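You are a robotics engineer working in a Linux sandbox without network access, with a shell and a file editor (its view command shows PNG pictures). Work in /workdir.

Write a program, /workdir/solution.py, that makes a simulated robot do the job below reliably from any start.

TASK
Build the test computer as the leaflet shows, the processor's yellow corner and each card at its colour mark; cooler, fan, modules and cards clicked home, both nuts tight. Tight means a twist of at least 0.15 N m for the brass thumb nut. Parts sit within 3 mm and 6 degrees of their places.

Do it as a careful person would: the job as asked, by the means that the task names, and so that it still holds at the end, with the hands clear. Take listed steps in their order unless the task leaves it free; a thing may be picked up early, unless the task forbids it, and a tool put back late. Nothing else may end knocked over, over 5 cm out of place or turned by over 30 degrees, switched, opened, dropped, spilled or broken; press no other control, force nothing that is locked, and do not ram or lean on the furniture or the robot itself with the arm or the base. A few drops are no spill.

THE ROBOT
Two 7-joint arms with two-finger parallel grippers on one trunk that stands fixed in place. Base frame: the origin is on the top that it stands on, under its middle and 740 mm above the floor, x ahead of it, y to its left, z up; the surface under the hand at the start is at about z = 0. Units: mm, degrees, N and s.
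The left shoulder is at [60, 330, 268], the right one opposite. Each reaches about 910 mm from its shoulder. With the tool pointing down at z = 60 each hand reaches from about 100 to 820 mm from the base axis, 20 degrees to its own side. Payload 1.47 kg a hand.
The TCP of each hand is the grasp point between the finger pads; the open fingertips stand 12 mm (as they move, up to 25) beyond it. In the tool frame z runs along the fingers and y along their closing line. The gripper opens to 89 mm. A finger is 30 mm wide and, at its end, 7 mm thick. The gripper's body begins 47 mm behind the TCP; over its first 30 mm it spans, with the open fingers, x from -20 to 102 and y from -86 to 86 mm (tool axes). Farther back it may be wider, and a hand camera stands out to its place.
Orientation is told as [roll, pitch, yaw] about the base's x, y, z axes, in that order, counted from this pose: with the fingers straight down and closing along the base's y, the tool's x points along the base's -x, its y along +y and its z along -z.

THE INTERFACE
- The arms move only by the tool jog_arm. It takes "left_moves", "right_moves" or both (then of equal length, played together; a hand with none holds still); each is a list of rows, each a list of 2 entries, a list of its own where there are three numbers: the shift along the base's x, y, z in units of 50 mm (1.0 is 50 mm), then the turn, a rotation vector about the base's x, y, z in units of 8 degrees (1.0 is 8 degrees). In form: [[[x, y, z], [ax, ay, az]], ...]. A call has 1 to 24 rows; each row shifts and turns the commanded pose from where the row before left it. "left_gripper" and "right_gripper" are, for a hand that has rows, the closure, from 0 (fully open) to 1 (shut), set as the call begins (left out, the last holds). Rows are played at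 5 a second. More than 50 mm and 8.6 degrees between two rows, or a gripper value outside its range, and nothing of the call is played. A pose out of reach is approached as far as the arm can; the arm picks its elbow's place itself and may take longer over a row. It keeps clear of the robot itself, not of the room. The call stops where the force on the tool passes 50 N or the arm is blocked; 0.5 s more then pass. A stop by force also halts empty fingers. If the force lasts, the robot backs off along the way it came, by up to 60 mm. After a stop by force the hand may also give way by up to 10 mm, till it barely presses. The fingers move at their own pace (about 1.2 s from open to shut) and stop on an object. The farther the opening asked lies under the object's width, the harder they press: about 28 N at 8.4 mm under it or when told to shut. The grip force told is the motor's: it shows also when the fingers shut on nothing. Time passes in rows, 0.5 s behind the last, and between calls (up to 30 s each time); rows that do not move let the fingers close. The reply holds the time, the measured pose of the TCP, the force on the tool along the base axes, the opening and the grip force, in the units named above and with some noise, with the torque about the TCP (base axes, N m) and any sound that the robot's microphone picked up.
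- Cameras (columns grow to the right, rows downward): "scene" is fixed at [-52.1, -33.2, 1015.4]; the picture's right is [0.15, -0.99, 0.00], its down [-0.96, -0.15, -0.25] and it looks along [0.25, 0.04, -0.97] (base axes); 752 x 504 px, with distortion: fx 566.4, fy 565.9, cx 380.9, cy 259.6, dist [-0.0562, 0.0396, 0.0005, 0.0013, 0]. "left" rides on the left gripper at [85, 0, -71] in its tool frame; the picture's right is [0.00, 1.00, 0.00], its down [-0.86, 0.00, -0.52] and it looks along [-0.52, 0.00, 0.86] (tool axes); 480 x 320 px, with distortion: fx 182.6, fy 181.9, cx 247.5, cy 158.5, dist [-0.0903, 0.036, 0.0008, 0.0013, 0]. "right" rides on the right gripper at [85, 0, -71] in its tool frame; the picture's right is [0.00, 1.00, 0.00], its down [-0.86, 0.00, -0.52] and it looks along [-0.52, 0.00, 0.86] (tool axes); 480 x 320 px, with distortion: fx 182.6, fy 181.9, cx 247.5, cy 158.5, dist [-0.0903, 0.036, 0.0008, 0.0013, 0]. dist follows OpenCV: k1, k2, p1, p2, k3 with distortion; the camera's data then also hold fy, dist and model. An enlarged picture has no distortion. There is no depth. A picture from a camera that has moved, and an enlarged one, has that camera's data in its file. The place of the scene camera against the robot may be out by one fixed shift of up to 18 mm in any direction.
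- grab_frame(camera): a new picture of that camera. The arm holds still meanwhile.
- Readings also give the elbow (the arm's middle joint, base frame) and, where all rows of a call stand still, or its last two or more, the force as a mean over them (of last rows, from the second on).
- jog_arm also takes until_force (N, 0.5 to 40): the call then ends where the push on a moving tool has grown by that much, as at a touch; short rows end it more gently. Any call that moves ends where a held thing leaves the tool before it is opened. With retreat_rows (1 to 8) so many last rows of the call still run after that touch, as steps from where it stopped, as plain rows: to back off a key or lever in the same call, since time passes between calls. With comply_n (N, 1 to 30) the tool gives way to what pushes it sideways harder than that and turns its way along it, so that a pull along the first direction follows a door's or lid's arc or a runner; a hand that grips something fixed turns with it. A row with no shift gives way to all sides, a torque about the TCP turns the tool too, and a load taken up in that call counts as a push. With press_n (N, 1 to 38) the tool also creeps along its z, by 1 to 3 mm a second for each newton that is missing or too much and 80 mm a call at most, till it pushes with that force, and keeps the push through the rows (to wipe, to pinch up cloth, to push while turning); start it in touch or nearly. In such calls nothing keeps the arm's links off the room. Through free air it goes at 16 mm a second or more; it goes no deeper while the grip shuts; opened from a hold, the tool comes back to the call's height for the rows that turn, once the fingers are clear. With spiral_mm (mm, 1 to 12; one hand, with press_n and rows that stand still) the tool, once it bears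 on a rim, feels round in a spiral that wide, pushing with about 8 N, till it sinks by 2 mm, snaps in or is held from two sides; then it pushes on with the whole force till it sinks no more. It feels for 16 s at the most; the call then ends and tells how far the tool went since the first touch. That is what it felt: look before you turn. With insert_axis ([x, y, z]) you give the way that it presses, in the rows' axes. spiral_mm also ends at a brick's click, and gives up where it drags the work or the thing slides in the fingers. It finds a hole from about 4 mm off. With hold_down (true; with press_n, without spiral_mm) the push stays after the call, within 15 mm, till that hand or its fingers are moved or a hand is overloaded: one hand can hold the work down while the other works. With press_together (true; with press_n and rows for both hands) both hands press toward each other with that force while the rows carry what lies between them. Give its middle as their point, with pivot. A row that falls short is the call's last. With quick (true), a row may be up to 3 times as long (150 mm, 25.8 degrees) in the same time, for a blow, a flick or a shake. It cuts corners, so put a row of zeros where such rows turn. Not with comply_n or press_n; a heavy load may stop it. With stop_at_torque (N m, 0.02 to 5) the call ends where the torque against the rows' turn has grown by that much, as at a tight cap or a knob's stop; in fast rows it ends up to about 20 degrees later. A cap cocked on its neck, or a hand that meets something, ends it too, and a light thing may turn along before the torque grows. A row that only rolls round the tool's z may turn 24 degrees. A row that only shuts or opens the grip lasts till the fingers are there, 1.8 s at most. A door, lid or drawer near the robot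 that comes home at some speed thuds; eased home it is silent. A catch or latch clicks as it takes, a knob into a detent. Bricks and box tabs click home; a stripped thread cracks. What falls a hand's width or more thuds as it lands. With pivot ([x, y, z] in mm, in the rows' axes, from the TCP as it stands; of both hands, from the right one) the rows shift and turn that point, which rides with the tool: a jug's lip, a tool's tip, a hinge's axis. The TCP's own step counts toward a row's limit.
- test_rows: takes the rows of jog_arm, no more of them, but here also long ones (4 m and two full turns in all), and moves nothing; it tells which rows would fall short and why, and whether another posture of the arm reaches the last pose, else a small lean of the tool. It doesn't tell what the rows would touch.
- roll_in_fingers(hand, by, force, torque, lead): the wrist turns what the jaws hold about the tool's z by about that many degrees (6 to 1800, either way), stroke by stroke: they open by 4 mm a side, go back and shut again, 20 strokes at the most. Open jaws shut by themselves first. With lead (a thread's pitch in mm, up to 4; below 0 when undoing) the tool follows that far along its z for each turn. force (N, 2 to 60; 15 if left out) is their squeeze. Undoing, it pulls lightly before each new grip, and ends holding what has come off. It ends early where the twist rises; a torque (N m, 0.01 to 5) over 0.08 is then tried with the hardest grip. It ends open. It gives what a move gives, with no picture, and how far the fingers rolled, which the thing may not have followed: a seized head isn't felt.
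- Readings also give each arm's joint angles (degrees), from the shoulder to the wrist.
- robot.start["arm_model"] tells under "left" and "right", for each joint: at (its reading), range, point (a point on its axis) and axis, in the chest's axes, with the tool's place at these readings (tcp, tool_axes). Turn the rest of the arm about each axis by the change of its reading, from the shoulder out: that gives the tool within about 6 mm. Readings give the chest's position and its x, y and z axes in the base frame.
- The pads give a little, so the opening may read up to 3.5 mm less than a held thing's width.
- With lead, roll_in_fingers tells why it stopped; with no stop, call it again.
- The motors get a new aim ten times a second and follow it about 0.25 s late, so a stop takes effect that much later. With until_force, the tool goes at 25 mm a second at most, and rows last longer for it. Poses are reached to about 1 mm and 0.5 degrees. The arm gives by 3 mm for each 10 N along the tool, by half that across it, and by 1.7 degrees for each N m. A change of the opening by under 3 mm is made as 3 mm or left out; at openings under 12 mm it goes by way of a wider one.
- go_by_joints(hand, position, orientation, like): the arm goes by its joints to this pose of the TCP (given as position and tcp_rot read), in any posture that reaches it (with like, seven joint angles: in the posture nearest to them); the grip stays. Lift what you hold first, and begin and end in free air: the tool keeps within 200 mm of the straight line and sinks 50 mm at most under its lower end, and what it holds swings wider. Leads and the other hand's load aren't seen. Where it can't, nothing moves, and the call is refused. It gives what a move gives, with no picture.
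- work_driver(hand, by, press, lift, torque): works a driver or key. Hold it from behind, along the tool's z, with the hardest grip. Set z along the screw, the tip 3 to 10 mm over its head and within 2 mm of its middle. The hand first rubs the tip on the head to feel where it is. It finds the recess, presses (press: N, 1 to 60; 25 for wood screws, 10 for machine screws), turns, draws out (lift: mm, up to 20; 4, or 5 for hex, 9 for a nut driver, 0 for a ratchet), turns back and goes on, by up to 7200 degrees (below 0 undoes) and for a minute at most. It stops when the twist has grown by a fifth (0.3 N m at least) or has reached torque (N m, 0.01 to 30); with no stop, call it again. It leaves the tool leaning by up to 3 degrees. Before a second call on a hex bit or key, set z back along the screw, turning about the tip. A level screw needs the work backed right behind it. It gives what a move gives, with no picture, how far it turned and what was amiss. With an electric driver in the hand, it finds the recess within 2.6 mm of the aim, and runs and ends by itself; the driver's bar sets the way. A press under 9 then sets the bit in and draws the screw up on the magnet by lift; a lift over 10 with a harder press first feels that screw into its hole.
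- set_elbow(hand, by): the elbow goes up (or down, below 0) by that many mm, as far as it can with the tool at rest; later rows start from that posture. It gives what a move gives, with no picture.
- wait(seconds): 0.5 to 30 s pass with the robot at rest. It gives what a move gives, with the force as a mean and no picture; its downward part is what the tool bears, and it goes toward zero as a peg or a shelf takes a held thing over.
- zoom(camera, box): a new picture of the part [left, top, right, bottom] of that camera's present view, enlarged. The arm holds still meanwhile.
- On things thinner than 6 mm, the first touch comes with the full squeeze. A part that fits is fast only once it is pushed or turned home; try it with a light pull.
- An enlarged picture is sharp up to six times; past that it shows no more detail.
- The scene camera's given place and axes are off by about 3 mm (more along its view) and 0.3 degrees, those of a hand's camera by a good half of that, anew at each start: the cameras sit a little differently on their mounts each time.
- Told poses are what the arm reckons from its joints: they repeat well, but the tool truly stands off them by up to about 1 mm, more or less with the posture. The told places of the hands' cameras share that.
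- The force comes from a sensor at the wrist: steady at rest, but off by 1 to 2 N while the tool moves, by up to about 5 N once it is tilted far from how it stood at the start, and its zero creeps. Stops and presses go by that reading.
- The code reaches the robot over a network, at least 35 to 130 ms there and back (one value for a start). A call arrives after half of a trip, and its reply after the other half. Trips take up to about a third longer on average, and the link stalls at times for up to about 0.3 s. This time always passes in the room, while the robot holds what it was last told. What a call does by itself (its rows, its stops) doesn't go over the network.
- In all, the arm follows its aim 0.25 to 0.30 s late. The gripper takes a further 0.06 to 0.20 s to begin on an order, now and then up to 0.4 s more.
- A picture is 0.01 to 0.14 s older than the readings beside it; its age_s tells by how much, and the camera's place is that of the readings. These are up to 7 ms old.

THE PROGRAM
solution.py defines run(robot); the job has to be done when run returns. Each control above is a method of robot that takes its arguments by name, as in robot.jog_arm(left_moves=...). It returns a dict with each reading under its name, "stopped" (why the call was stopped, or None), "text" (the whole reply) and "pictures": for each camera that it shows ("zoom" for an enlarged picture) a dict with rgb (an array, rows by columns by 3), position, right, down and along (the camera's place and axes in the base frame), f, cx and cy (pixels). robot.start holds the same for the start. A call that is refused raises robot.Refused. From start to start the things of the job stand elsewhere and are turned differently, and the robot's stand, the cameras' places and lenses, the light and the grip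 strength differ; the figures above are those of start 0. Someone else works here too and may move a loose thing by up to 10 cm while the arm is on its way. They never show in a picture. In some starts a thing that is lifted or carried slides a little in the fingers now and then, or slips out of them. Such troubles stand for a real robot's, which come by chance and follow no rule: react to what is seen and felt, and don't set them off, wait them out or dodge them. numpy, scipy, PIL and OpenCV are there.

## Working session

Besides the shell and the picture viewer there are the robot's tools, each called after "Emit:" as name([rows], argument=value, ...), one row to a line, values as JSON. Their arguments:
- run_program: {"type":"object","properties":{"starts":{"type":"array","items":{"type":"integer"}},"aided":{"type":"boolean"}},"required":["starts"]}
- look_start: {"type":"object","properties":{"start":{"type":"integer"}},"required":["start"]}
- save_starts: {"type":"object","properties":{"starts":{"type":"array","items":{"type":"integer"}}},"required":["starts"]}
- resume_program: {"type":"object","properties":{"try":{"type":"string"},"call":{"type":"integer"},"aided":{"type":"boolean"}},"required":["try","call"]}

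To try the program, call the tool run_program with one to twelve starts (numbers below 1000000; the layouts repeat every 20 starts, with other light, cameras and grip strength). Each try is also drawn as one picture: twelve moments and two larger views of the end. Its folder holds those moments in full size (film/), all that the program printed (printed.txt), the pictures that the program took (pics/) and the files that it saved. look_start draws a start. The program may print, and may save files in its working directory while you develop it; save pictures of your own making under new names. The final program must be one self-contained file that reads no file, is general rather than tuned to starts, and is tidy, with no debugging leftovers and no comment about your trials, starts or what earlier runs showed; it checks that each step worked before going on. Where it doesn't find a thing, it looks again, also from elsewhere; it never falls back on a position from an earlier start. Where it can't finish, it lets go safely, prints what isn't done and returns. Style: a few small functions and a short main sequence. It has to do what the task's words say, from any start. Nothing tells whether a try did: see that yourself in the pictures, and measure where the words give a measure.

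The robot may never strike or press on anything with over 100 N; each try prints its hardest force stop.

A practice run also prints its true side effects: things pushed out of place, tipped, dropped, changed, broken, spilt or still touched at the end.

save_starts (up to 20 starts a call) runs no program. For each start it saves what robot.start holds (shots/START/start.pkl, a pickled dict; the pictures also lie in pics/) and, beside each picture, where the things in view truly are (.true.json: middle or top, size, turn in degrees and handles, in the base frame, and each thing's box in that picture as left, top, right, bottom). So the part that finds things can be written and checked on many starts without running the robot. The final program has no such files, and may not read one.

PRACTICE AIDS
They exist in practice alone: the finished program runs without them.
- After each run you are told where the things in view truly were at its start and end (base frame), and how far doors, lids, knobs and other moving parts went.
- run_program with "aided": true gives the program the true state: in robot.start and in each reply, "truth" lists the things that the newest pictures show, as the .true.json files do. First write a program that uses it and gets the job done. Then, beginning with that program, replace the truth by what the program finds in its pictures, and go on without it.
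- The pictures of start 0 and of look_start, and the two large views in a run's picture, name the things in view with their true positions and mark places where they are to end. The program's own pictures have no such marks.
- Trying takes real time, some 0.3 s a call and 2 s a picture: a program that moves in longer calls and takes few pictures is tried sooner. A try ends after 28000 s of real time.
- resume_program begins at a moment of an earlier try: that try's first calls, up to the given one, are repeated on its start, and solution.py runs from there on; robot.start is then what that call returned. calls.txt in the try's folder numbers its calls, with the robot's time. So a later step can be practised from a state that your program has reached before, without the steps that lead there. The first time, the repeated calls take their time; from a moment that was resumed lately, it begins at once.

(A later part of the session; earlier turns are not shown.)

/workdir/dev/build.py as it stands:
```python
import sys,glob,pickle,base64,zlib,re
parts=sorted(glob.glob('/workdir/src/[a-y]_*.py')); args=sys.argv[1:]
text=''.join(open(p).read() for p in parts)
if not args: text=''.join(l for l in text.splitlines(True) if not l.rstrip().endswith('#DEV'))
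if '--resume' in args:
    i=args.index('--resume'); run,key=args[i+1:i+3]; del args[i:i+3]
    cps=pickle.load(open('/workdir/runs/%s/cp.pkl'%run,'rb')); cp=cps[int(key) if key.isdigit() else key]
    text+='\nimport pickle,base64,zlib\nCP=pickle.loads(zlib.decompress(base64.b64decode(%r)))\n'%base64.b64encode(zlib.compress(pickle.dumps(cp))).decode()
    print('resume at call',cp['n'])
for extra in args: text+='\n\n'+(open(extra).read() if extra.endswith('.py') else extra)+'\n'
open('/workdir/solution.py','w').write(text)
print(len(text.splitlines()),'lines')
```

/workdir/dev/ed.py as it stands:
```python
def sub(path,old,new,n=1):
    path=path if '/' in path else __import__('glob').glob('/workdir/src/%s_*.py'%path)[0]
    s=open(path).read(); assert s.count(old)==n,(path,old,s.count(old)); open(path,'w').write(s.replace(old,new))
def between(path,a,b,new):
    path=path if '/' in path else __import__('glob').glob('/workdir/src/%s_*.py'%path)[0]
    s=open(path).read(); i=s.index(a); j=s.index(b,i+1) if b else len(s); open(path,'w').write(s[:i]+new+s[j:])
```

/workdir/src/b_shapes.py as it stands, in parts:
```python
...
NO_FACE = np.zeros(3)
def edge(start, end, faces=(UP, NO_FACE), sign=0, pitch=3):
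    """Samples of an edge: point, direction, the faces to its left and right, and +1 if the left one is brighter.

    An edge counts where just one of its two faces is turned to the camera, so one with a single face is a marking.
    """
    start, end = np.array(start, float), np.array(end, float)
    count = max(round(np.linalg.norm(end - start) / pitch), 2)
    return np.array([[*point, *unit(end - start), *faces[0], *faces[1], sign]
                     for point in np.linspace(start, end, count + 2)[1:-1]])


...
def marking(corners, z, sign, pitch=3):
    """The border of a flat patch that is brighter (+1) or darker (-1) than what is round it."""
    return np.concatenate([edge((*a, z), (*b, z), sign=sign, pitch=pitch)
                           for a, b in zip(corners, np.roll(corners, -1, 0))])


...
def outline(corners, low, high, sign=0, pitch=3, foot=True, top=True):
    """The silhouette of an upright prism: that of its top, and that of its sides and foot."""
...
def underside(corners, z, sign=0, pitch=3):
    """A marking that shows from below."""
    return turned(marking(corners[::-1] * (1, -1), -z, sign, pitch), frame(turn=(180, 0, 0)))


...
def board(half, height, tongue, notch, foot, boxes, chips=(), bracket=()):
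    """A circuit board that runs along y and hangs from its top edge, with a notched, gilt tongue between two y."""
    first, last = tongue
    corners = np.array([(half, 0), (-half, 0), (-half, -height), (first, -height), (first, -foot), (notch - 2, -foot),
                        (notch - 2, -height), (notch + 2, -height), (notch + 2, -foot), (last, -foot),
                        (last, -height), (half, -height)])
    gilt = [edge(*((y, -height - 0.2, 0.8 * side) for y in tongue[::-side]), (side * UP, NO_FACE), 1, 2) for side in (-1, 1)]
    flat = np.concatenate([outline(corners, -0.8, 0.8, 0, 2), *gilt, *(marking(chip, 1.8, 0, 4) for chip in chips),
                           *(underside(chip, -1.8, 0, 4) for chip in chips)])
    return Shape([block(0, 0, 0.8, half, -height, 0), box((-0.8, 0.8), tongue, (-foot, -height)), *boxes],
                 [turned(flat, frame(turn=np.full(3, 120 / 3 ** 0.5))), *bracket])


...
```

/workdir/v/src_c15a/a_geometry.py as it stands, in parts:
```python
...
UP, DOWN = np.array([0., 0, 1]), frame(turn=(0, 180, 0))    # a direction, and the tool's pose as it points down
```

```bash
cd /workdir && cat src/i_fitting.py src/j_main.py; cat dev/x7.py; cat dev/log.py
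```

```text
# ---------------------------------------------------------------- fitting the parts

SLIDES = (1.5, 0.3, 1.5, 0.3, 2, 0.3), (4, 0.3, 7, 0.3, 4, 0.3), (5, 0.3, 7, 0.3, 14, 0.3)    # in the fingers
TWIST = 0.22    # N m, for the nuts


def measure_held(part, views, fingers):
    """Corrects the part's place in the fingers, where it may have slid."""
    best, weights = Match(None, SURE - 0.05, 0), (1, 0.03, 1, 8, 1, 0.03) if part.kind.is_board else 1
    for doubt in SLIDES:
        match = fit(part.shape, views, Guess(fingers @ part.place, fingers @ PAD, np.array(doubt) * weights), [])
        best = match if match.share > best.share + 0.05 else best
        if best.share > 0.75:
            break
    if best.pose is None:
        raise Trouble('it is not seen in the fingers')
    part.place = inv(fingers) @ best.pose
    if part.kind.is_board:
        tilt = np.degrees(np.arcsin(part.place[1, 2]))
        note('tilt', tilt) #DEV
        part.place = PAD @ frame(turn=(-tilt, 0, 0)) @ inv(PAD) @ part.place


def show(room, arm, part):
    """Shows a board to the other hand's camera, since its own sees it edge on; a card's colour tells its seat."""
    mirror = arm.chain.mirror
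    arm.go(upright(330, 30 * mirror, 290, 180 - 17.4 * mirror) @ DOWN)
    view = room.other(arm).look(apply(arm.pose, (0, 0, 28)), part.shape.radius + 15)
    fingers, share, _ = fit(FINGER_BACKS, [view], Guess(arm.pose, arm.pose, (1.5, 0.01, 1.5, 0.01, 0.01, 0.01)), [])
    if share < SURE:
        raise Trouble('the fingers are not to be seen')
    view.hand = [(fingers, hand_boxes(arm.gap))]
    measure_held(part, [view], fingers)
    if part.shape is CARD:
        pose, faces = fingers @ part.place, np.mgrid[-1:2:2, -50:51:10, -54:0:6].reshape(3, -1).T
        part.seat = room.marks[main_colour([view], apply(pose, faces), [(pose, CARD.boxes)])]


def stud_offset(room, arm, part):
    """By how much the part's stud, or the one nearer to the camera, stands off its place on the chassis."""
    tips = [room.chassis.pose @ upright(*stud, 118) for stud in STUDS if abs(stud[0] - part.seat[0]) < 100]
    tip = min(tips, key=lambda tip: np.linalg.norm((tip - arm.pose @ arm.mount)[:3, 3]))
    pose, share, _ = fit(STUD, [arm.look(tip[:3, 3], 25)], Guess(tip, tip, (1.5, 1.5, 0.2, 0.01, 0.01, 0.01)), [])
    return frame((inv(tip) @ pose)[:3, 3] * (share > 0.6))


def line_up(room, arm, part, aside):
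    """Brings the part to just over its seat, measuring both on the way; gives the seat, and the tool's pose for it."""
    def seated():
        return room.chassis.pose @ seat @ inv(part.place) @ frame((0, aside, 0))

    def measure_both(views, doubt):
        shown = sum(len(view.edges(CHASSIS, room.chassis.pose, room.solids(room.chassis))[0]) for view in views)
        if (shown > 40 or len(views) > 1) and not measure(room, room.chassis, views, doubt):
            raise Trouble('the chassis is not where it was')
        if not part.kind.is_board:
            measure_held(part, [arm.look(part.middle, part.shape.span + 10)] if len(views) > 1 else views, arm.pose)

    if part.kind.is_board:
        show(room, arm, part)
    margin, posture, seat = best_seat(room, arm, part, inv(part.place))
    note('seat', margin, yaw_of(seat)) #DEV
    if margin < 2 * TOO_TIGHT:
        if not part.kind.is_board:
            lay_down(room, arm, part)
        raise Trouble('its seat cannot be reached in this grip')
    arm.travel(posture, above(backed(seated(), 50), part, part.place))
    measure_both(*arm.look_twice(apply(room.chassis.pose, part.seat), 110), (2.5, 2.5, 1.5, 0.1, 0.1, 1))
    if part.shape in (BAR, NUT):
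        seat = stud_offset(room, arm, part) @ seat
    arm.glide(above(seated(), part, part.place), within=2)
    arm.glide(raised(seated(), part.kind.entry + 10), until_force=8)
    measure_both([arm.look(apply(room.chassis.pose, part.seat), 75)], (0.3, 0.3, 0.2, 0.05, 0.05, 0.1))
    arm.glide(raised(seated(), part.kind.entry + 2), within=0.5, until_force=6)
    return seat, seated()


def touches(arm, part, seated):
    """Lowers the part over its seat, then over places round it; gives each time how high it came to rest."""
    for x, y in (0, 0), *circle(0, 0, 1.2, 4), *circle(0, 0, 2.2, 8):
        arm.glide(frame((x, y, part.kind.entry + 2)) @ seated, 4, within=0.5)
        arm.touch(frame((x, y, -4)) @ seated)
        note('touch', arm.pose[2, 3] - seated[2, 3]) #DEV
        yield arm.pose[2, 3] - seated[2, 3]


def click_in(arm, part, seated):
    """Presses the part home, and with it what has come loose under it. Pins must first slip in under a light push."""
    entered = seated[2, 3] + (20 if part.kind.is_board else 3.5)
    for _ in touches(arm, part, seated):
        if arm.pose[2, 3] > entered:
            arm.bear_down(12, entered)
            note('pressed', (inv(seated) @ arm.pose)[:3, 3], arm.force) #DEV
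            arm.ease()
        if arm.pose[2, 3] < entered + 0.5:
            arm.bear_down(part.kind.force, seated[2, 3] - 4, 6 * part.kind.is_board)
            arm.ease()
            break
    note('press', arm.room.clicks, (inv(seated) @ arm.pose)[:3, 3]) #DEV
    return arm.room.clicks > 0


def feel_in(arm, part, seated):
    """Lowers the part till it, or the fingers, come to rest on more than a rim."""
    sunk = any(height < 7.5 for height in touches(arm, part, seated))
    arm.ease()
    return sunk


def start_thread(arm, part, seated):
    """Feels the nut onto its stud and turns it under a light push; a light pull shows whether the thread took it."""
    unloaded = arm.force
    height = arm.touch(raised(seated, 0))
    arm.feel_round()
    note('touch', height, 'sank to', (inv(seated) @ arm.pose)[:3, 3]) #DEV
    start = arm.aim
    arm.twist(STROKE, press_n=6)
    arm.relax()
    arm.jog(raised(arm.aim, 3), 1)
    note('pull', arm.force - unloaded) #DEV
    if unloaded[2] - arm.force[2] < 3:
        return False
    arm.ease()
    arm.grip(part.kind.width + 10)
    arm.jog(start)
    return True


def put(room, part):
    """Puts the held part in its place and lets go of it."""
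    arm, insert = part.base, click_in if part.kind.force else start_thread if part.shape is NUT else feel_in
    for aside in (0, 1.3, -1.3) if part.kind.is_board else (0, 0):    # a board may stand on the lip of its slot
        seat, seated = line_up(room, arm, part, aside)
        if insert(arm, part, seated):
            part.base, part.place = room.chassis, seat
            arm.grip(part.kind.width + 8)
            return arm
        arm.rise()
    if not part.kind.is_board:
        lay_down(room, arm, part)
    raise Trouble('it did not go in')


def return_to(room, part):
    """Brings a hand back over a part that is on its seat; its fingers go round a nut."""
    _, grip = next(part.kind.grips())
    _, posture, seat, arm = max(((*best_seat(room, arm, part, grip), arm) for arm in room.arms), key=by_worth)
    arm.travel(posture, above(backed(room.chassis.pose @ seat @ grip, 50), part, inv(grip)))
    if part.shape is NUT:
        part.place = seat
        if not measure(room, part, *arm.look_twice(part.middle, 45), (2, 2, 4, 0.3, 0.3, 0.1)):
            part.lose()
            raise Trouble('it is not on its stud')
        reach_for(room, part, arm, raised(grip, 3), posture)
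        part.place = seat
    return arm


def tighten(part, arm):
    """Runs the nut down its stud, stroke by stroke, till it bears the twist without turning."""
    start = upright(*arm.pose[:2, 3], part.pose[2, 3] + 6.5 + fingertip(part.kind.width), yaw_of(arm.pose @ DOWN)) @ DOWN
    for _ in range(30):
        arm.glide(start, within=2)
        arm.yield_through([STILL] * 4, gap=0, comply_n=2)
        tight = holds(arm, part.kind.width) and arm.twist(STROKE, stop_at_torque=TWIST)
        note('T', arm.reply[arm.side + '_wrist_torque']) #DEV
        arm.play([STILL], part.kind.width + 8)
        if tight:
            return
    raise Trouble('it does not get tight')


def nudges(room, part):
    """Pushes on the lid of a processor that lies on the rim of its socket, from the side on which it rides up."""
    wanted = part.seat - part.place[:3, 3] + 30 * part.place[:3, 2]
    for heading, turn in itertools.product(range(0, 360, 90), (0, 180)):
        way = upright(0, 0, 0, heading)[:3, 0]
        tips = frame(apply(part.place, -23.5 * way + 3 * UP)) @ leaning(heading + turn, 0, 0)
        shift = way * (5 + max((part.seat - part.place[:3, 3]) @ way, 0))
        yield wanted @ way, room.chassis.pose @ raised(tips, fingertip(0)), room.chassis.pose[:3, :3] @ shift


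def check_seat(room, part, arm):
    """Measures a part that has been let go against the chassis, from the same two places."""
    for _ in range(5):
        arm.grip(OPEN)
        wide, close = arm.look_twice(part.middle, 110, part.shape.span + 15)
        seen = measure(room, room.chassis, wide, (1, 1, 0.3, 0.05, 0.05, 0.5))
        seen = seen and measure(room, part, close, (2.5, 2.5, 1.5, 2, 2, 2))
        off, most_off, most_tilt = part.place[:3, 3] - part.seat, *((2, 1.6) if part.shape is PROCESSOR else (3, 3))
        note('check', off, tilt_of(part.place), yaw_of(part.place)) #DEV
        if seen and np.abs(off[:2]).max() < most_off and abs(off[2]) < 2 and tilt_of(part.place) < most_tilt:
            return
        if not seen or part.shape is not PROCESSOR:
            break
        push(room, part, nudges(room, part))
    if part.shape is not NUT:
        part.set(part.pose, None)
    raise Trouble('it does not sit right')


# ---------------------------------------------------------------- the job

PATIENCE = 20    # troubles with one kind of part


def draw_back(room):
    """Sees what the hands still hold, and lifts them clear of the work."""
    for arm in room.arms:
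        arm.call('wait', seconds=0.5)
        arm.aim, load = arm.pose, arm.load()
        if load and not holds(arm, load.kind.width_in(inv(load.place))):
            load.lose()
        if not arm.load() and arm.gap < OPEN - 10:
            arm.grip(arm.gap + 10)
        arm.rise()


def install(room, part):
    if part.shape is PROCESSOR and part.base is None and alike(part.pose, room.chassis.pose @ upright(*part.seat)):
        part.set(part.pose, room.chassis)
    if part.base is room.chassis:
        arm = return_to(room, part)
    else:
        take(room, part)
        arm = put(room, part)
    if part.shape is NUT:
        tighten(part, arm)
    arm.rise()
    if not part.kind.force:
        check_seat(room, part, arm)


def persist(room, parts):
    """Installs parts of one kind, in any order. After any trouble it looks at everything afresh and tries again."""
    troubles, troubled = 0, False
    while parts and troubles < PATIENCE:
        try:
            if troubled:
                draw_back(room)
                if parts[0].base is None:
                    parts[0].lose()
            if troubled or not room.marks:
                survey(room)
            if troubled and parts[0].base in (None, *room.holders):
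                parts.append(parts.pop(0))    # another one may be in its way
            troubled = False
            install(room, parts[0])
            parts.pop(0).done, room.clicks, room.before = True, 0, {}
        except (Trouble, room.robot.Refused) as trouble:
            print(f'{parts[0].name}: {trouble}')
            troubles, troubled = troubles + 1, True
    return not parts


def finish(room):
    """Sets down what a hand still holds and takes both hands away from the work."""
    try:
        draw_back(room)
        for arm in room.arms:
            if arm.load():
                lay_down(room, arm, arm.load())
            arm.park()
    except (Trouble, room.robot.Refused) as trouble:
        print(f'While drawing back: {trouble}')


def run(robot):
    room = Room(robot)
    built = all(persist(room, [part for part in room.parts if part.name == name]) for name in KINDS)
    finish(room)
    print('The computer is built.' if built else 'Not done: ' + ', '.join(p.name for p in room.parts if not p.done))
LAYOUTS={0: (233.0, 53.0), 1: (226.0, 115.0), 2: (333.0, 66.0), 3: (267.0, 17.0), 4: (232.0, 54.0), 5: (292.0, 73.0), 6: (206.0, 74.0), 7: (199.0, 128.0), 8: (194.0, 29.0), 9: (241.0, -71.0), 10: (301.0, 25.0), 11: (343.0, 6.0), 12: (196.0, 111.0), 13: (245.0, 77.0), 14: (330.0, 65.0), 15: (306.0, 13.0), 16: (331.0, 23.0), 17: (227.0, 46.0), 18: (264.0, 16.0), 19: (303.0, 21.0)}
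def note(*a): print('  *',*[np.round(x,2) if isinstance(x,float) else x for x in a])
_install,_survey,_overlook,_rise,_travel=install,survey,overlook,Arm.rise,Arm.travel
def survey(room):
    _survey(room); k='s%d'%_G['n']; checkpoint(room,k); note('surveyed',k,[p.name for p in room.parts if not p.found])
def overlook(room):
    w=_overlook(room); _G['cp']['wide%d'%_G['n']]={a.side:_keep(v) for a,v in w.items()}; return w
def install(room,part):
    k=room.parts.index(part)
    if _G.get('k')!=k:
        _G['k']=k; print('==',k,part.name,'call',_G['n']); checkpoint(room,k if k not in _G['cp'] else 'p%d'%_G['n'])
    _install(room,part)
def _drop(arm,how):
    part=arm.load(); k=part and arm.room.parts.index(part); D=globals().get('DROP',{})
    if D.get(k,'')[:1]==how and part.ready:
        spec=D.pop(k); note('DROP',spec); return float(spec[1:] or 0)
def _let(arm):
    arm.grip(arm.gap+14); arm.call('wait',seconds=1); arm.grip(0); raise Trouble('dropped on purpose')
def rise(arm):
    h=_drop(arm,'l')
    if h: arm.jog(raised(arm.aim,h),10); arm.jog(frame((3,3,0))@arm.aim); _let(arm)
    _rise(arm)
def travel(arm,posture,goal):
    f=_drop(arm,'t') if arm.load() and (not arm.load().kind.is_board or abs(arm.aim[2,3]-290)<1) else None
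    if f:
        p=arm.joints+(posture-arm.joints)*f; pose=arm.chain.tools(p[None])[0]; _travel(arm,p,pose); _let(arm)
    _travel(arm,posture,goal)
Arm.rise,Arm.travel=rise,travel
def run(robot):
    global DROP
    if 'PLANS' in globals():
        c=[t['centre'] for t in robot.start['truth'] if 'chassis' in t['name']]
        DROP=PLANS.get(min(LAYOUTS,key=lambda l:np.linalg.norm(np.subtract(LAYOUTS[l],c[0][:2]))),{}) if c else {}
    robot=Log(robot); t0=_tm.time(); left=[]
    try:
        room,resumed=make_room(robot); print('== - start call',_G['n'])
        todo=[p for k,p in enumerate(room.parts) if not p.done and k not in globals().get('SKIP',()) and k<=globals().get('LAST',99)]
        if 'PLANS' in globals():
            todo=[p for k,p in enumerate(room.parts) if k in DROP]
            for name in KINDS:
                if not persist(room,[p for p in todo if p.name==name]):
                    finish(room)
                    if name=='cooler': break
        else: all(persist(room,[p for p in todo if p.name==name]) for name in KINDS)
        left=[room.parts.index(p) for p in todo if not p.done]; finish(room)
    except Exception: _tb.print_exc(); left.append('crash')
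    _save(); print('RESULT',left or 'built','real %.0f cpu %.0f'%(_tm.time()-t0,_tm.process_time()),*['%s %d/%.0f'%(k[:3],*v) for k,v in _G['time'].items()],' '*1700+'.')
import pickle as _pk, time as _tm, traceback as _tb
np.set_printoptions(precision=2,suppress=True,linewidth=170)
_STD=('stops so far','clock','left_','right_','chest','head pan','left joints allow','right joints allow')
class Log:
    def __init__(s,robot): s._r=robot; s.start=robot.start; s.Refused=robot.Refused; s.n=0; s.truth=robot.start.get('truth')
    def __getattr__(s,name):
        def call(**k):
            t=_tm.time()
            try: r=getattr(s._r,name)(**k); c=_G['time'].setdefault(name,[0,0]); c[0]+=1; c[1]+=_tm.time()-t
            except s._r.Refused as e: print('  REFUSED',name,e); raise
            s.n+=1; _G['n']=s.n
            if r.get('truth'): s.truth=_G['truth']=r['truth']
            side=k.get('hand') or ('left' if 'left_moves' in k else 'right' if 'right_moves' in k else None)
            if side:
                extra=[l for l in r['text'].split('\n') if l and not l.startswith(_STD)]
                o={a:b for a,b in k.items() if not a.endswith('_moves') and a not in('hand','position','orientation','like','insert_axis')}
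                o={a.split('_')[-1]:(round(b,2) if isinstance(b,float) else b) for a,b in o.items()}
                print('  #%d %.0fs %s %s %s p%s r%s F%s g%.1f/%.0f %s %s'%(s.n,r['clock'],name[:3],side[0],o or '',r[side+'_position'],r[side+'_tcp_rot'],r[side+'_contact_force'],r[side+'_finger_gap'],r[side+'_grasp_force'],[round(x) for x in r[side+'_joint angles']] if name[0]!='j' else '',' | '.join(extra)[:400]))
            return r
        return call
_G={'time':{},'n':0,'fits':[],'cp':{}}
_NAMES={id(v):k for k,v in globals().items() if isinstance(v,Shape)}
def _keep(v):
    if not hasattr(v,'_d'): v._d=dict(rgb=v.rgb.astype(np.uint8),f=v.f,cx=v.centre[0],cy=v.centre[1],camera=v.camera,hand=v.hand,grey=v.grey)
    return v._d
_fit=fit
def fit(shape,views,guess,solids):
    pose,share,_=r=_fit(shape,views,guess,solids)
    if _G.get('quiet'): return r
    D=inv(guess.pivot)@pose@inv(guess.pose)@guess.pivot; name=_NAMES.get(id(shape),'?')
    print('  fit#%d'%len(_G['fits']),name,'%.2f'%share,np.r_[D[:3,3],turn_between(np.eye(4),D)])
    _G['fits'].append(dict(name=name,n=_G['n'],prior=guess.pose,pivot=guess.pivot,pose=pose,share=share,doubt=guess.doubt,solids=solids,views=[_keep(v) for v in views]))
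    return r
def _quiet(f,label):
    def g(*a):
        q=_G.get('quiet'); _G['quiet']=True; t=_tm.process_time()
        try: r=f(*a)
        finally: _G['quiet']=q
        label(a,r,_tm.process_time()-t); return r
    return g
def _rec(a,m,t):
    room,part,views,place=a[:4]; w,pose=m
    print('  rec#%d'%len(_G['fits']),_NAMES[id(part.shape)],'%.2f'%w,'x%d'%len(views),apply(pose,part.shape.middle).round(),'tilt %.0f'%tilt_of(pose))
    _G['fits'].append(dict(name=_NAMES[id(part.shape)],n=_G['n'],place=place,pose=pose,share=w,solids=room.solids(part),views=[_keep(v) for v in views],truth=_G.get('truth')))
recognise=_quiet(recognise,_rec)
def _save(): _pk.dump(_G['fits'],open('fits.pkl','wb')); _pk.dump(_G['cp'],open('cp.pkl','wb'))
def _slim(start): return {k:({s:{a:b for a,b in p.items() if a!='rgb'} for s,p in v.items()} if k=='pictures' else v) for k,v in start.items()}
def checkpoint(room,key):
    nodes=room.things+room.arms
    plain=lambda o:{k:v for k,v in vars(o).items() if isinstance(v,(np.ndarray,bool,int,float,tuple))}
    _G['cp'][key]=_pk.loads(_pk.dumps(dict(n=_G['n'],start=_G['start'],nodes=[plain(o) for o in nodes],bases=[None if t.base is None else nodes.index(t.base) for t in room.things],room={'leaflet':room.leaflet,'marks':room.marks},calibrated=[a.mount is not a.told_mount for a in room.arms],key=key)))
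def make_room(robot):
    if 'CP' not in globals():
        _G['start']=_slim(robot.start); return Room(robot),False
    now=robot.start; robot.start=_G['start']=CP['start']; room=Room(robot); robot.start=now; nodes=room.things+room.arms
    for o,d in zip(nodes,CP['nodes']): vars(o).update(d)
    for t,b in zip(room.things,CP['bases']): t.base=None if b is None else nodes[b]
    for a in room.arms: a.read(now)
    vars(room).update(CP['room']); robot.n=_G['n']=CP['n']
    return room,True

def note(*a): print('  *',*[np.round(x,2) if isinstance(x,float) else x for x in a])
```

```bash
cd /workdir && export PYTHONPATH=$PYTHONPATH:dev && cp -r src v/src_c15b && python3 - <<'E'
from ed import *
sub('b','''    An edge counts where just one of its two faces is turned to the camera, so one with a single face is a marking.
''','''    An edge counts where just one of its two faces is turned to the camera, so one with a single face is a marking;
    the shorter that face's normal, the more squarely it has to be seen.
''',1)
sub('b','''    flat = np.concatenate([outline(corners, -0.8, 0.8, 0, 2), *gilt, *(marking(chip, 1.8, 0, 4) for chip in chips),
                           *(underside(chip, -1.8, 0, 4) for chip in chips)])
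''','''    dark = [edge((*a, 1.8 * side), (*b, 1.8 * side), (0.35 * side * UP, NO_FACE), 0, 4)
            for chip in chips for a, b in zip(chip, np.roll(chip, -1, 0)) for side in (-1, 1)]
    flat = np.concatenate([outline(corners, -0.8, 0.8, 0, 2), *gilt, *dark])
''',1)
E
python3 dev/build.py && python3 -c "import solution; print('ok')"; cat dev/r3.py | head -60; ls runs | tail -30; cat dev/sum.py
```

```text
1959 lines
ok
from dv import *
import collections
R=collections.defaultdict(list)
for r in sorted(glob.glob('runs/049*')+glob.glob('runs/050*'))[::2]:
  for k,f in enumerate(pickle.load(open(r+'/fits.pkl','rb'))):
    if f['name'] in('MEMORY','CARD','REGULATOR') and 'doubt' in f and f['share']>.4:
        kind='show' if abs(f['doubt'][1]-.009)<1e-6 else 'far' if np.linalg.norm(f['views'][0]['camera'][:3,3]-f['pose'][:3,3])>400 else 'slot%d'%len(f['views'])
        g=guess_of(f); sh=shape_of(f['name']); m=fit(sh,[viewof(v) for v in f['views']],g,f['solids'])
        foot=frame((0,0,sh.skin[:,2].min())); R[f['name'],kind].append([f['share'],m.share,*delta(f['pose']@foot,m.pose@foot)])
for k,v in sorted(R.items()): v=np.array(v); print(k,len(v),v.mean(0),'sd',v.std(0)[2:],'min',v[:,:2].min(0))
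051_start168
051_start169
051_start170
051_start171
052_start200
052_start201
052_start202
052_start203
052_start204
052_start205
052_start206
052_start207
052_start208
052_start209
052_start210
052_start211
054_start205
054_start208
054_start211
054_start228
055_start126
055_start142
055_start145
055_start159
055_start208
055_start228
055_start62
055_start68
056_start162
056_start163
import sys,re,glob
pre=sys.argv[1] if len(sys.argv)>1 else sorted(glob.glob('runs/*'))[-1][5:8]
only=sys.argv[2] if len(sys.argv)>2 else None   # 'bad' = only parts with trouble, or regex of part heads
for d in sorted(glob.glob('runs/%s*'%pre)):
    out=''; strokes=0
    for l in open(d+'/printed.txt'):
        l=re.sub(r"stops so far: \d+, the hardest at \d+ N( \| )?","",l.rstrip("\n")); t=l.strip()
        if t in('','.'): continue
        if l.startswith('=='): out+='\n@'+l[3:].replace('memory module','mem').replace(' call ','#')+':'; continue
        if l.startswith('RESULT'): out+='\n@'+t[:120].strip(); continue
        m=re.match(r'fit#(\d+) (\S+) ([\d.]+) \[(.*)\]',t)
        if m:
            v=[float(x) for x in m[4].split()]; big=max(map(abs,v))
            out+=' %s%d'%(m[2][0]+m[2][-1].lower(),round(100*float(m[3])))+('(#%s %s)'%(m[1],','.join('%.0f'%x for x in v)) if (big>4.5 or float(m[3])<.5) and m[2]!='?' else ''); continue
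        m=re.match(r'#(\d+) (\d+)s (\w+) (\w) (.*)',t)
        if m:
            if "'gripper': 1.0}" in t: out+=' [g%s]'%(re.search(r' g([\d.]+)',t)[1])
            ex=re.split(r' g[\d.]+/\d+ ?(?:\[[^\]]*\])? ?',t)[-1].strip()
            ex=re.sub(r'stopped in row \d+ \(\w+ hand\): the force on the tool changed by as much[^|]*','' if "'force': 4" in t or "'force': 2.5" in t else 'TOUCH',ex).replace('heard: snap','').replace('; the commanded pose is now the measured one','').strip(' |')
            if ex: out+=' <#%s %s>'%(m[1],ex[:150])
            continue
        t=re.sub(r'\s+',' ',t); t=re.sub(r'(\d\.\d)\d+',r'\1',t) if not t.startswith(('* T','rec')) else t
        t=t.replace(', ',',').replace('[ ','[').replace(' ]',']').replace('. ',' ').replace('.]',']')
        if t.startswith('* T '): out+=' T%.0f'%(100*float(t.strip(']').split(',')[-1])); continue
        if t.startswith('* surveyed'): out=re.sub(r'( (\?\?|[A-Z][a-z])\d+)+(?=( rec#.*)?$)','',out)
        out+=' '+(t[2:] if t.startswith('*') else '{%s}'%t if t.startswith('rec') else '\n   !! '+t+'\n     ')[:400]
    out=re.sub(r'( \[g2[23]\.[0-9]\] T-?[0-9]+){2,}',' T..',out); out=re.sub(r' <#\d+ [^>]*(torque|spiral|sank|twist|felt|press)[^>]*>','',out)
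    blocks=out.split('\n@')
    if only=='bad': blocks=[b for b in blocks if '!!' in b or '<#' in b or b.startswith('RESULT')]
    elif only: blocks=[b for b in blocks if re.match(only,b) or b.startswith('RESULT')]
    print('#####',d[5:],'\n'.join(b[:int(sys.argv[3]) if len(sys.argv)>3 else 2500] for b in blocks))
```

```bash
cd /workdir && export PYTHONPATH=$PYTHONPATH:dev && time python3 dev/r3.py 2>&1 | tail -12; python3 dev/sum.py 051 RESULT | cut -c1-100
```

```text
('CARD', 'far') 33 [ 0.79  0.79  0.02  0.    0.    0.   -0.06  0.  ] sd [0.07 0.01 0.   0.   0.27 0.02] min [0.61 0.6 ]
('CARD', 'show') 42 [ 0.73  0.7  -0.1   0.1  -0.    0.01  0.09 -0.  ] sd [0.07 0.33 0.02 0.04 0.06 0.01] min [0.61 0.6 ]
('CARD', 'slot1') 24 [ 0.7   0.7  -0.02  0.05  0.   -0.    0.11 -0.  ] sd [0.08 0.39 0.   0.   0.61 0.13] min [0.58 0.57]
('CARD', 'slot2') 24 [ 0.7  0.7  0.  -0.  -0.   0.  -0.  -0. ] sd [0.01 0.   0.   0.   0.01 0.  ] min [0.6 0.6]
('MEMORY', 'far') 20 [ 0.79  0.7  -1.08  0.12  0.04 -0.    1.83 -0.04] sd [0.81 0.24 0.04 0.01 1.33 0.06] min [0.67 0.58]
('MEMORY', 'show') 17 [ 0.84  0.72 -0.03  0.02 -0.17  0.01  0.07  0.03] sd [0.14 0.12 0.1  0.2  0.44 0.09] min [0.78 0.63]
('MEMORY', 'slot1') 16 [ 0.86  0.86 -0.02  0.11 -0.   -0.    0.06  0.02] sd [0.09 0.39 0.   0.   0.24 0.07] min [0.77 0.76]
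('MEMORY', 'slot2') 16 [ 0.82  0.82 -0.01  0.01 -0.   -0.   -0.   -0.  ] sd [0.04 0.07 0.01 0.   0.09 0.02] min [0.73 0.74]
('REGULATOR', 'far') 10 [ 0.85  0.8  -0.14  0.   -0.    0.   -0.12  0.01] sd [0.71 0.46 0.02 0.   1.64 0.04] min [0.68 0.62]
('REGULATOR', 'show') 8 [ 0.86  0.77  0.17  0.01 -0.19 -0.01 -0.26 -0.02] sd [0.39 0.04 0.38 0.02 0.58 0.1 ] min [0.77 0.7 ]
('REGULATOR', 'slot1') 8 [ 0.84  0.82  0.42  0.1  -0.   -0.   -0.57  0.01] sd [1.04 0.25 0.01 0.   1.42 0.02] min [0.74 0.76]
('REGULATOR', 'slot2') 8 [ 0.76  0.74  0.01 -0.01 -0.   -0.   -0.02 -0.01] sd [0.06 0.08 0.   0.   0.09 0.02] min [0.69 0.66]
##### 051_start160 RESULT [1, 2] real 4659 cpu 1448 zoo 271/184 go_ 148/289 jog 241/197 wai 20/9
##### 051_start161 RESULT built real 1635 cpu 255 zoo 129/83 go_ 53/64 jog 121/120 wai 11/5
##### 051_start162 RESULT [3, 5] real 3599 cpu 716 zoo 321/168 go_ 127/205 jog 203/170 wai 33/14
##### 051_start163 RESULT [7, 8] real 3166 cpu 567 zoo 189/99 go_ 106/202 jog 185/180 wai 19/9
##### 051_start164 RESULT [3, 4, 5] real 4032 cpu 951 zoo 336/158 go_ 154/252 jog 248/207 wai 33/18
##### 051_start165 RESULT [6, 7] real 2932 cpu 476 zoo 259/149 go_ 128/186 jog 223/217 wai 25/14
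##### 051_start166 RESULT [0] real 2899 cpu 472 zoo 261/131 go_ 145/187 jog 258/241 wai 23/10
##### 051_start167 RESULT [7, 8] real 2220 cpu 362 zoo 169/101 go_ 70/100 jog 118/111 wai 19/11
##### 051_start168 RESULT [3, 4] real 4770 cpu 1341 zoo 399/189 go_ 252/416 jog 405/351 wai 33/15
##### 051_start169 RESULT [1, 2] real 3858 cpu 883 zoo 229/113 go_ 132/201 jog 202/179 wai 20/36
##### 051_start170 RESULT [8, 9] real 2598 cpu 410 zoo 313/161 go_ 143/164 jog 252/221 wai 32/15
##### 051_start171 RESULT [5] real 3484 cpu 663 zoo 244/135 go_ 138/220 jog 239/240 wai 23/11
real	0m59.971s
user	0m55.046s
sys	0m4.475s
```

```bash
cd /workdir && export PYTHONPATH=$PYTHONPATH:dev && python3 dev/build.py dev/log.py dev/x7.py PATIENCE=5 "PLANS={2:{3:'l60'},3:{6:'l60'},4:{5:'l60'},5:{7:'l100'},7:{4:'l40'},8:{3:'l100'},10:{5:'l110'},11:{8:'l70'}}"
```

```text
2094 lines
```

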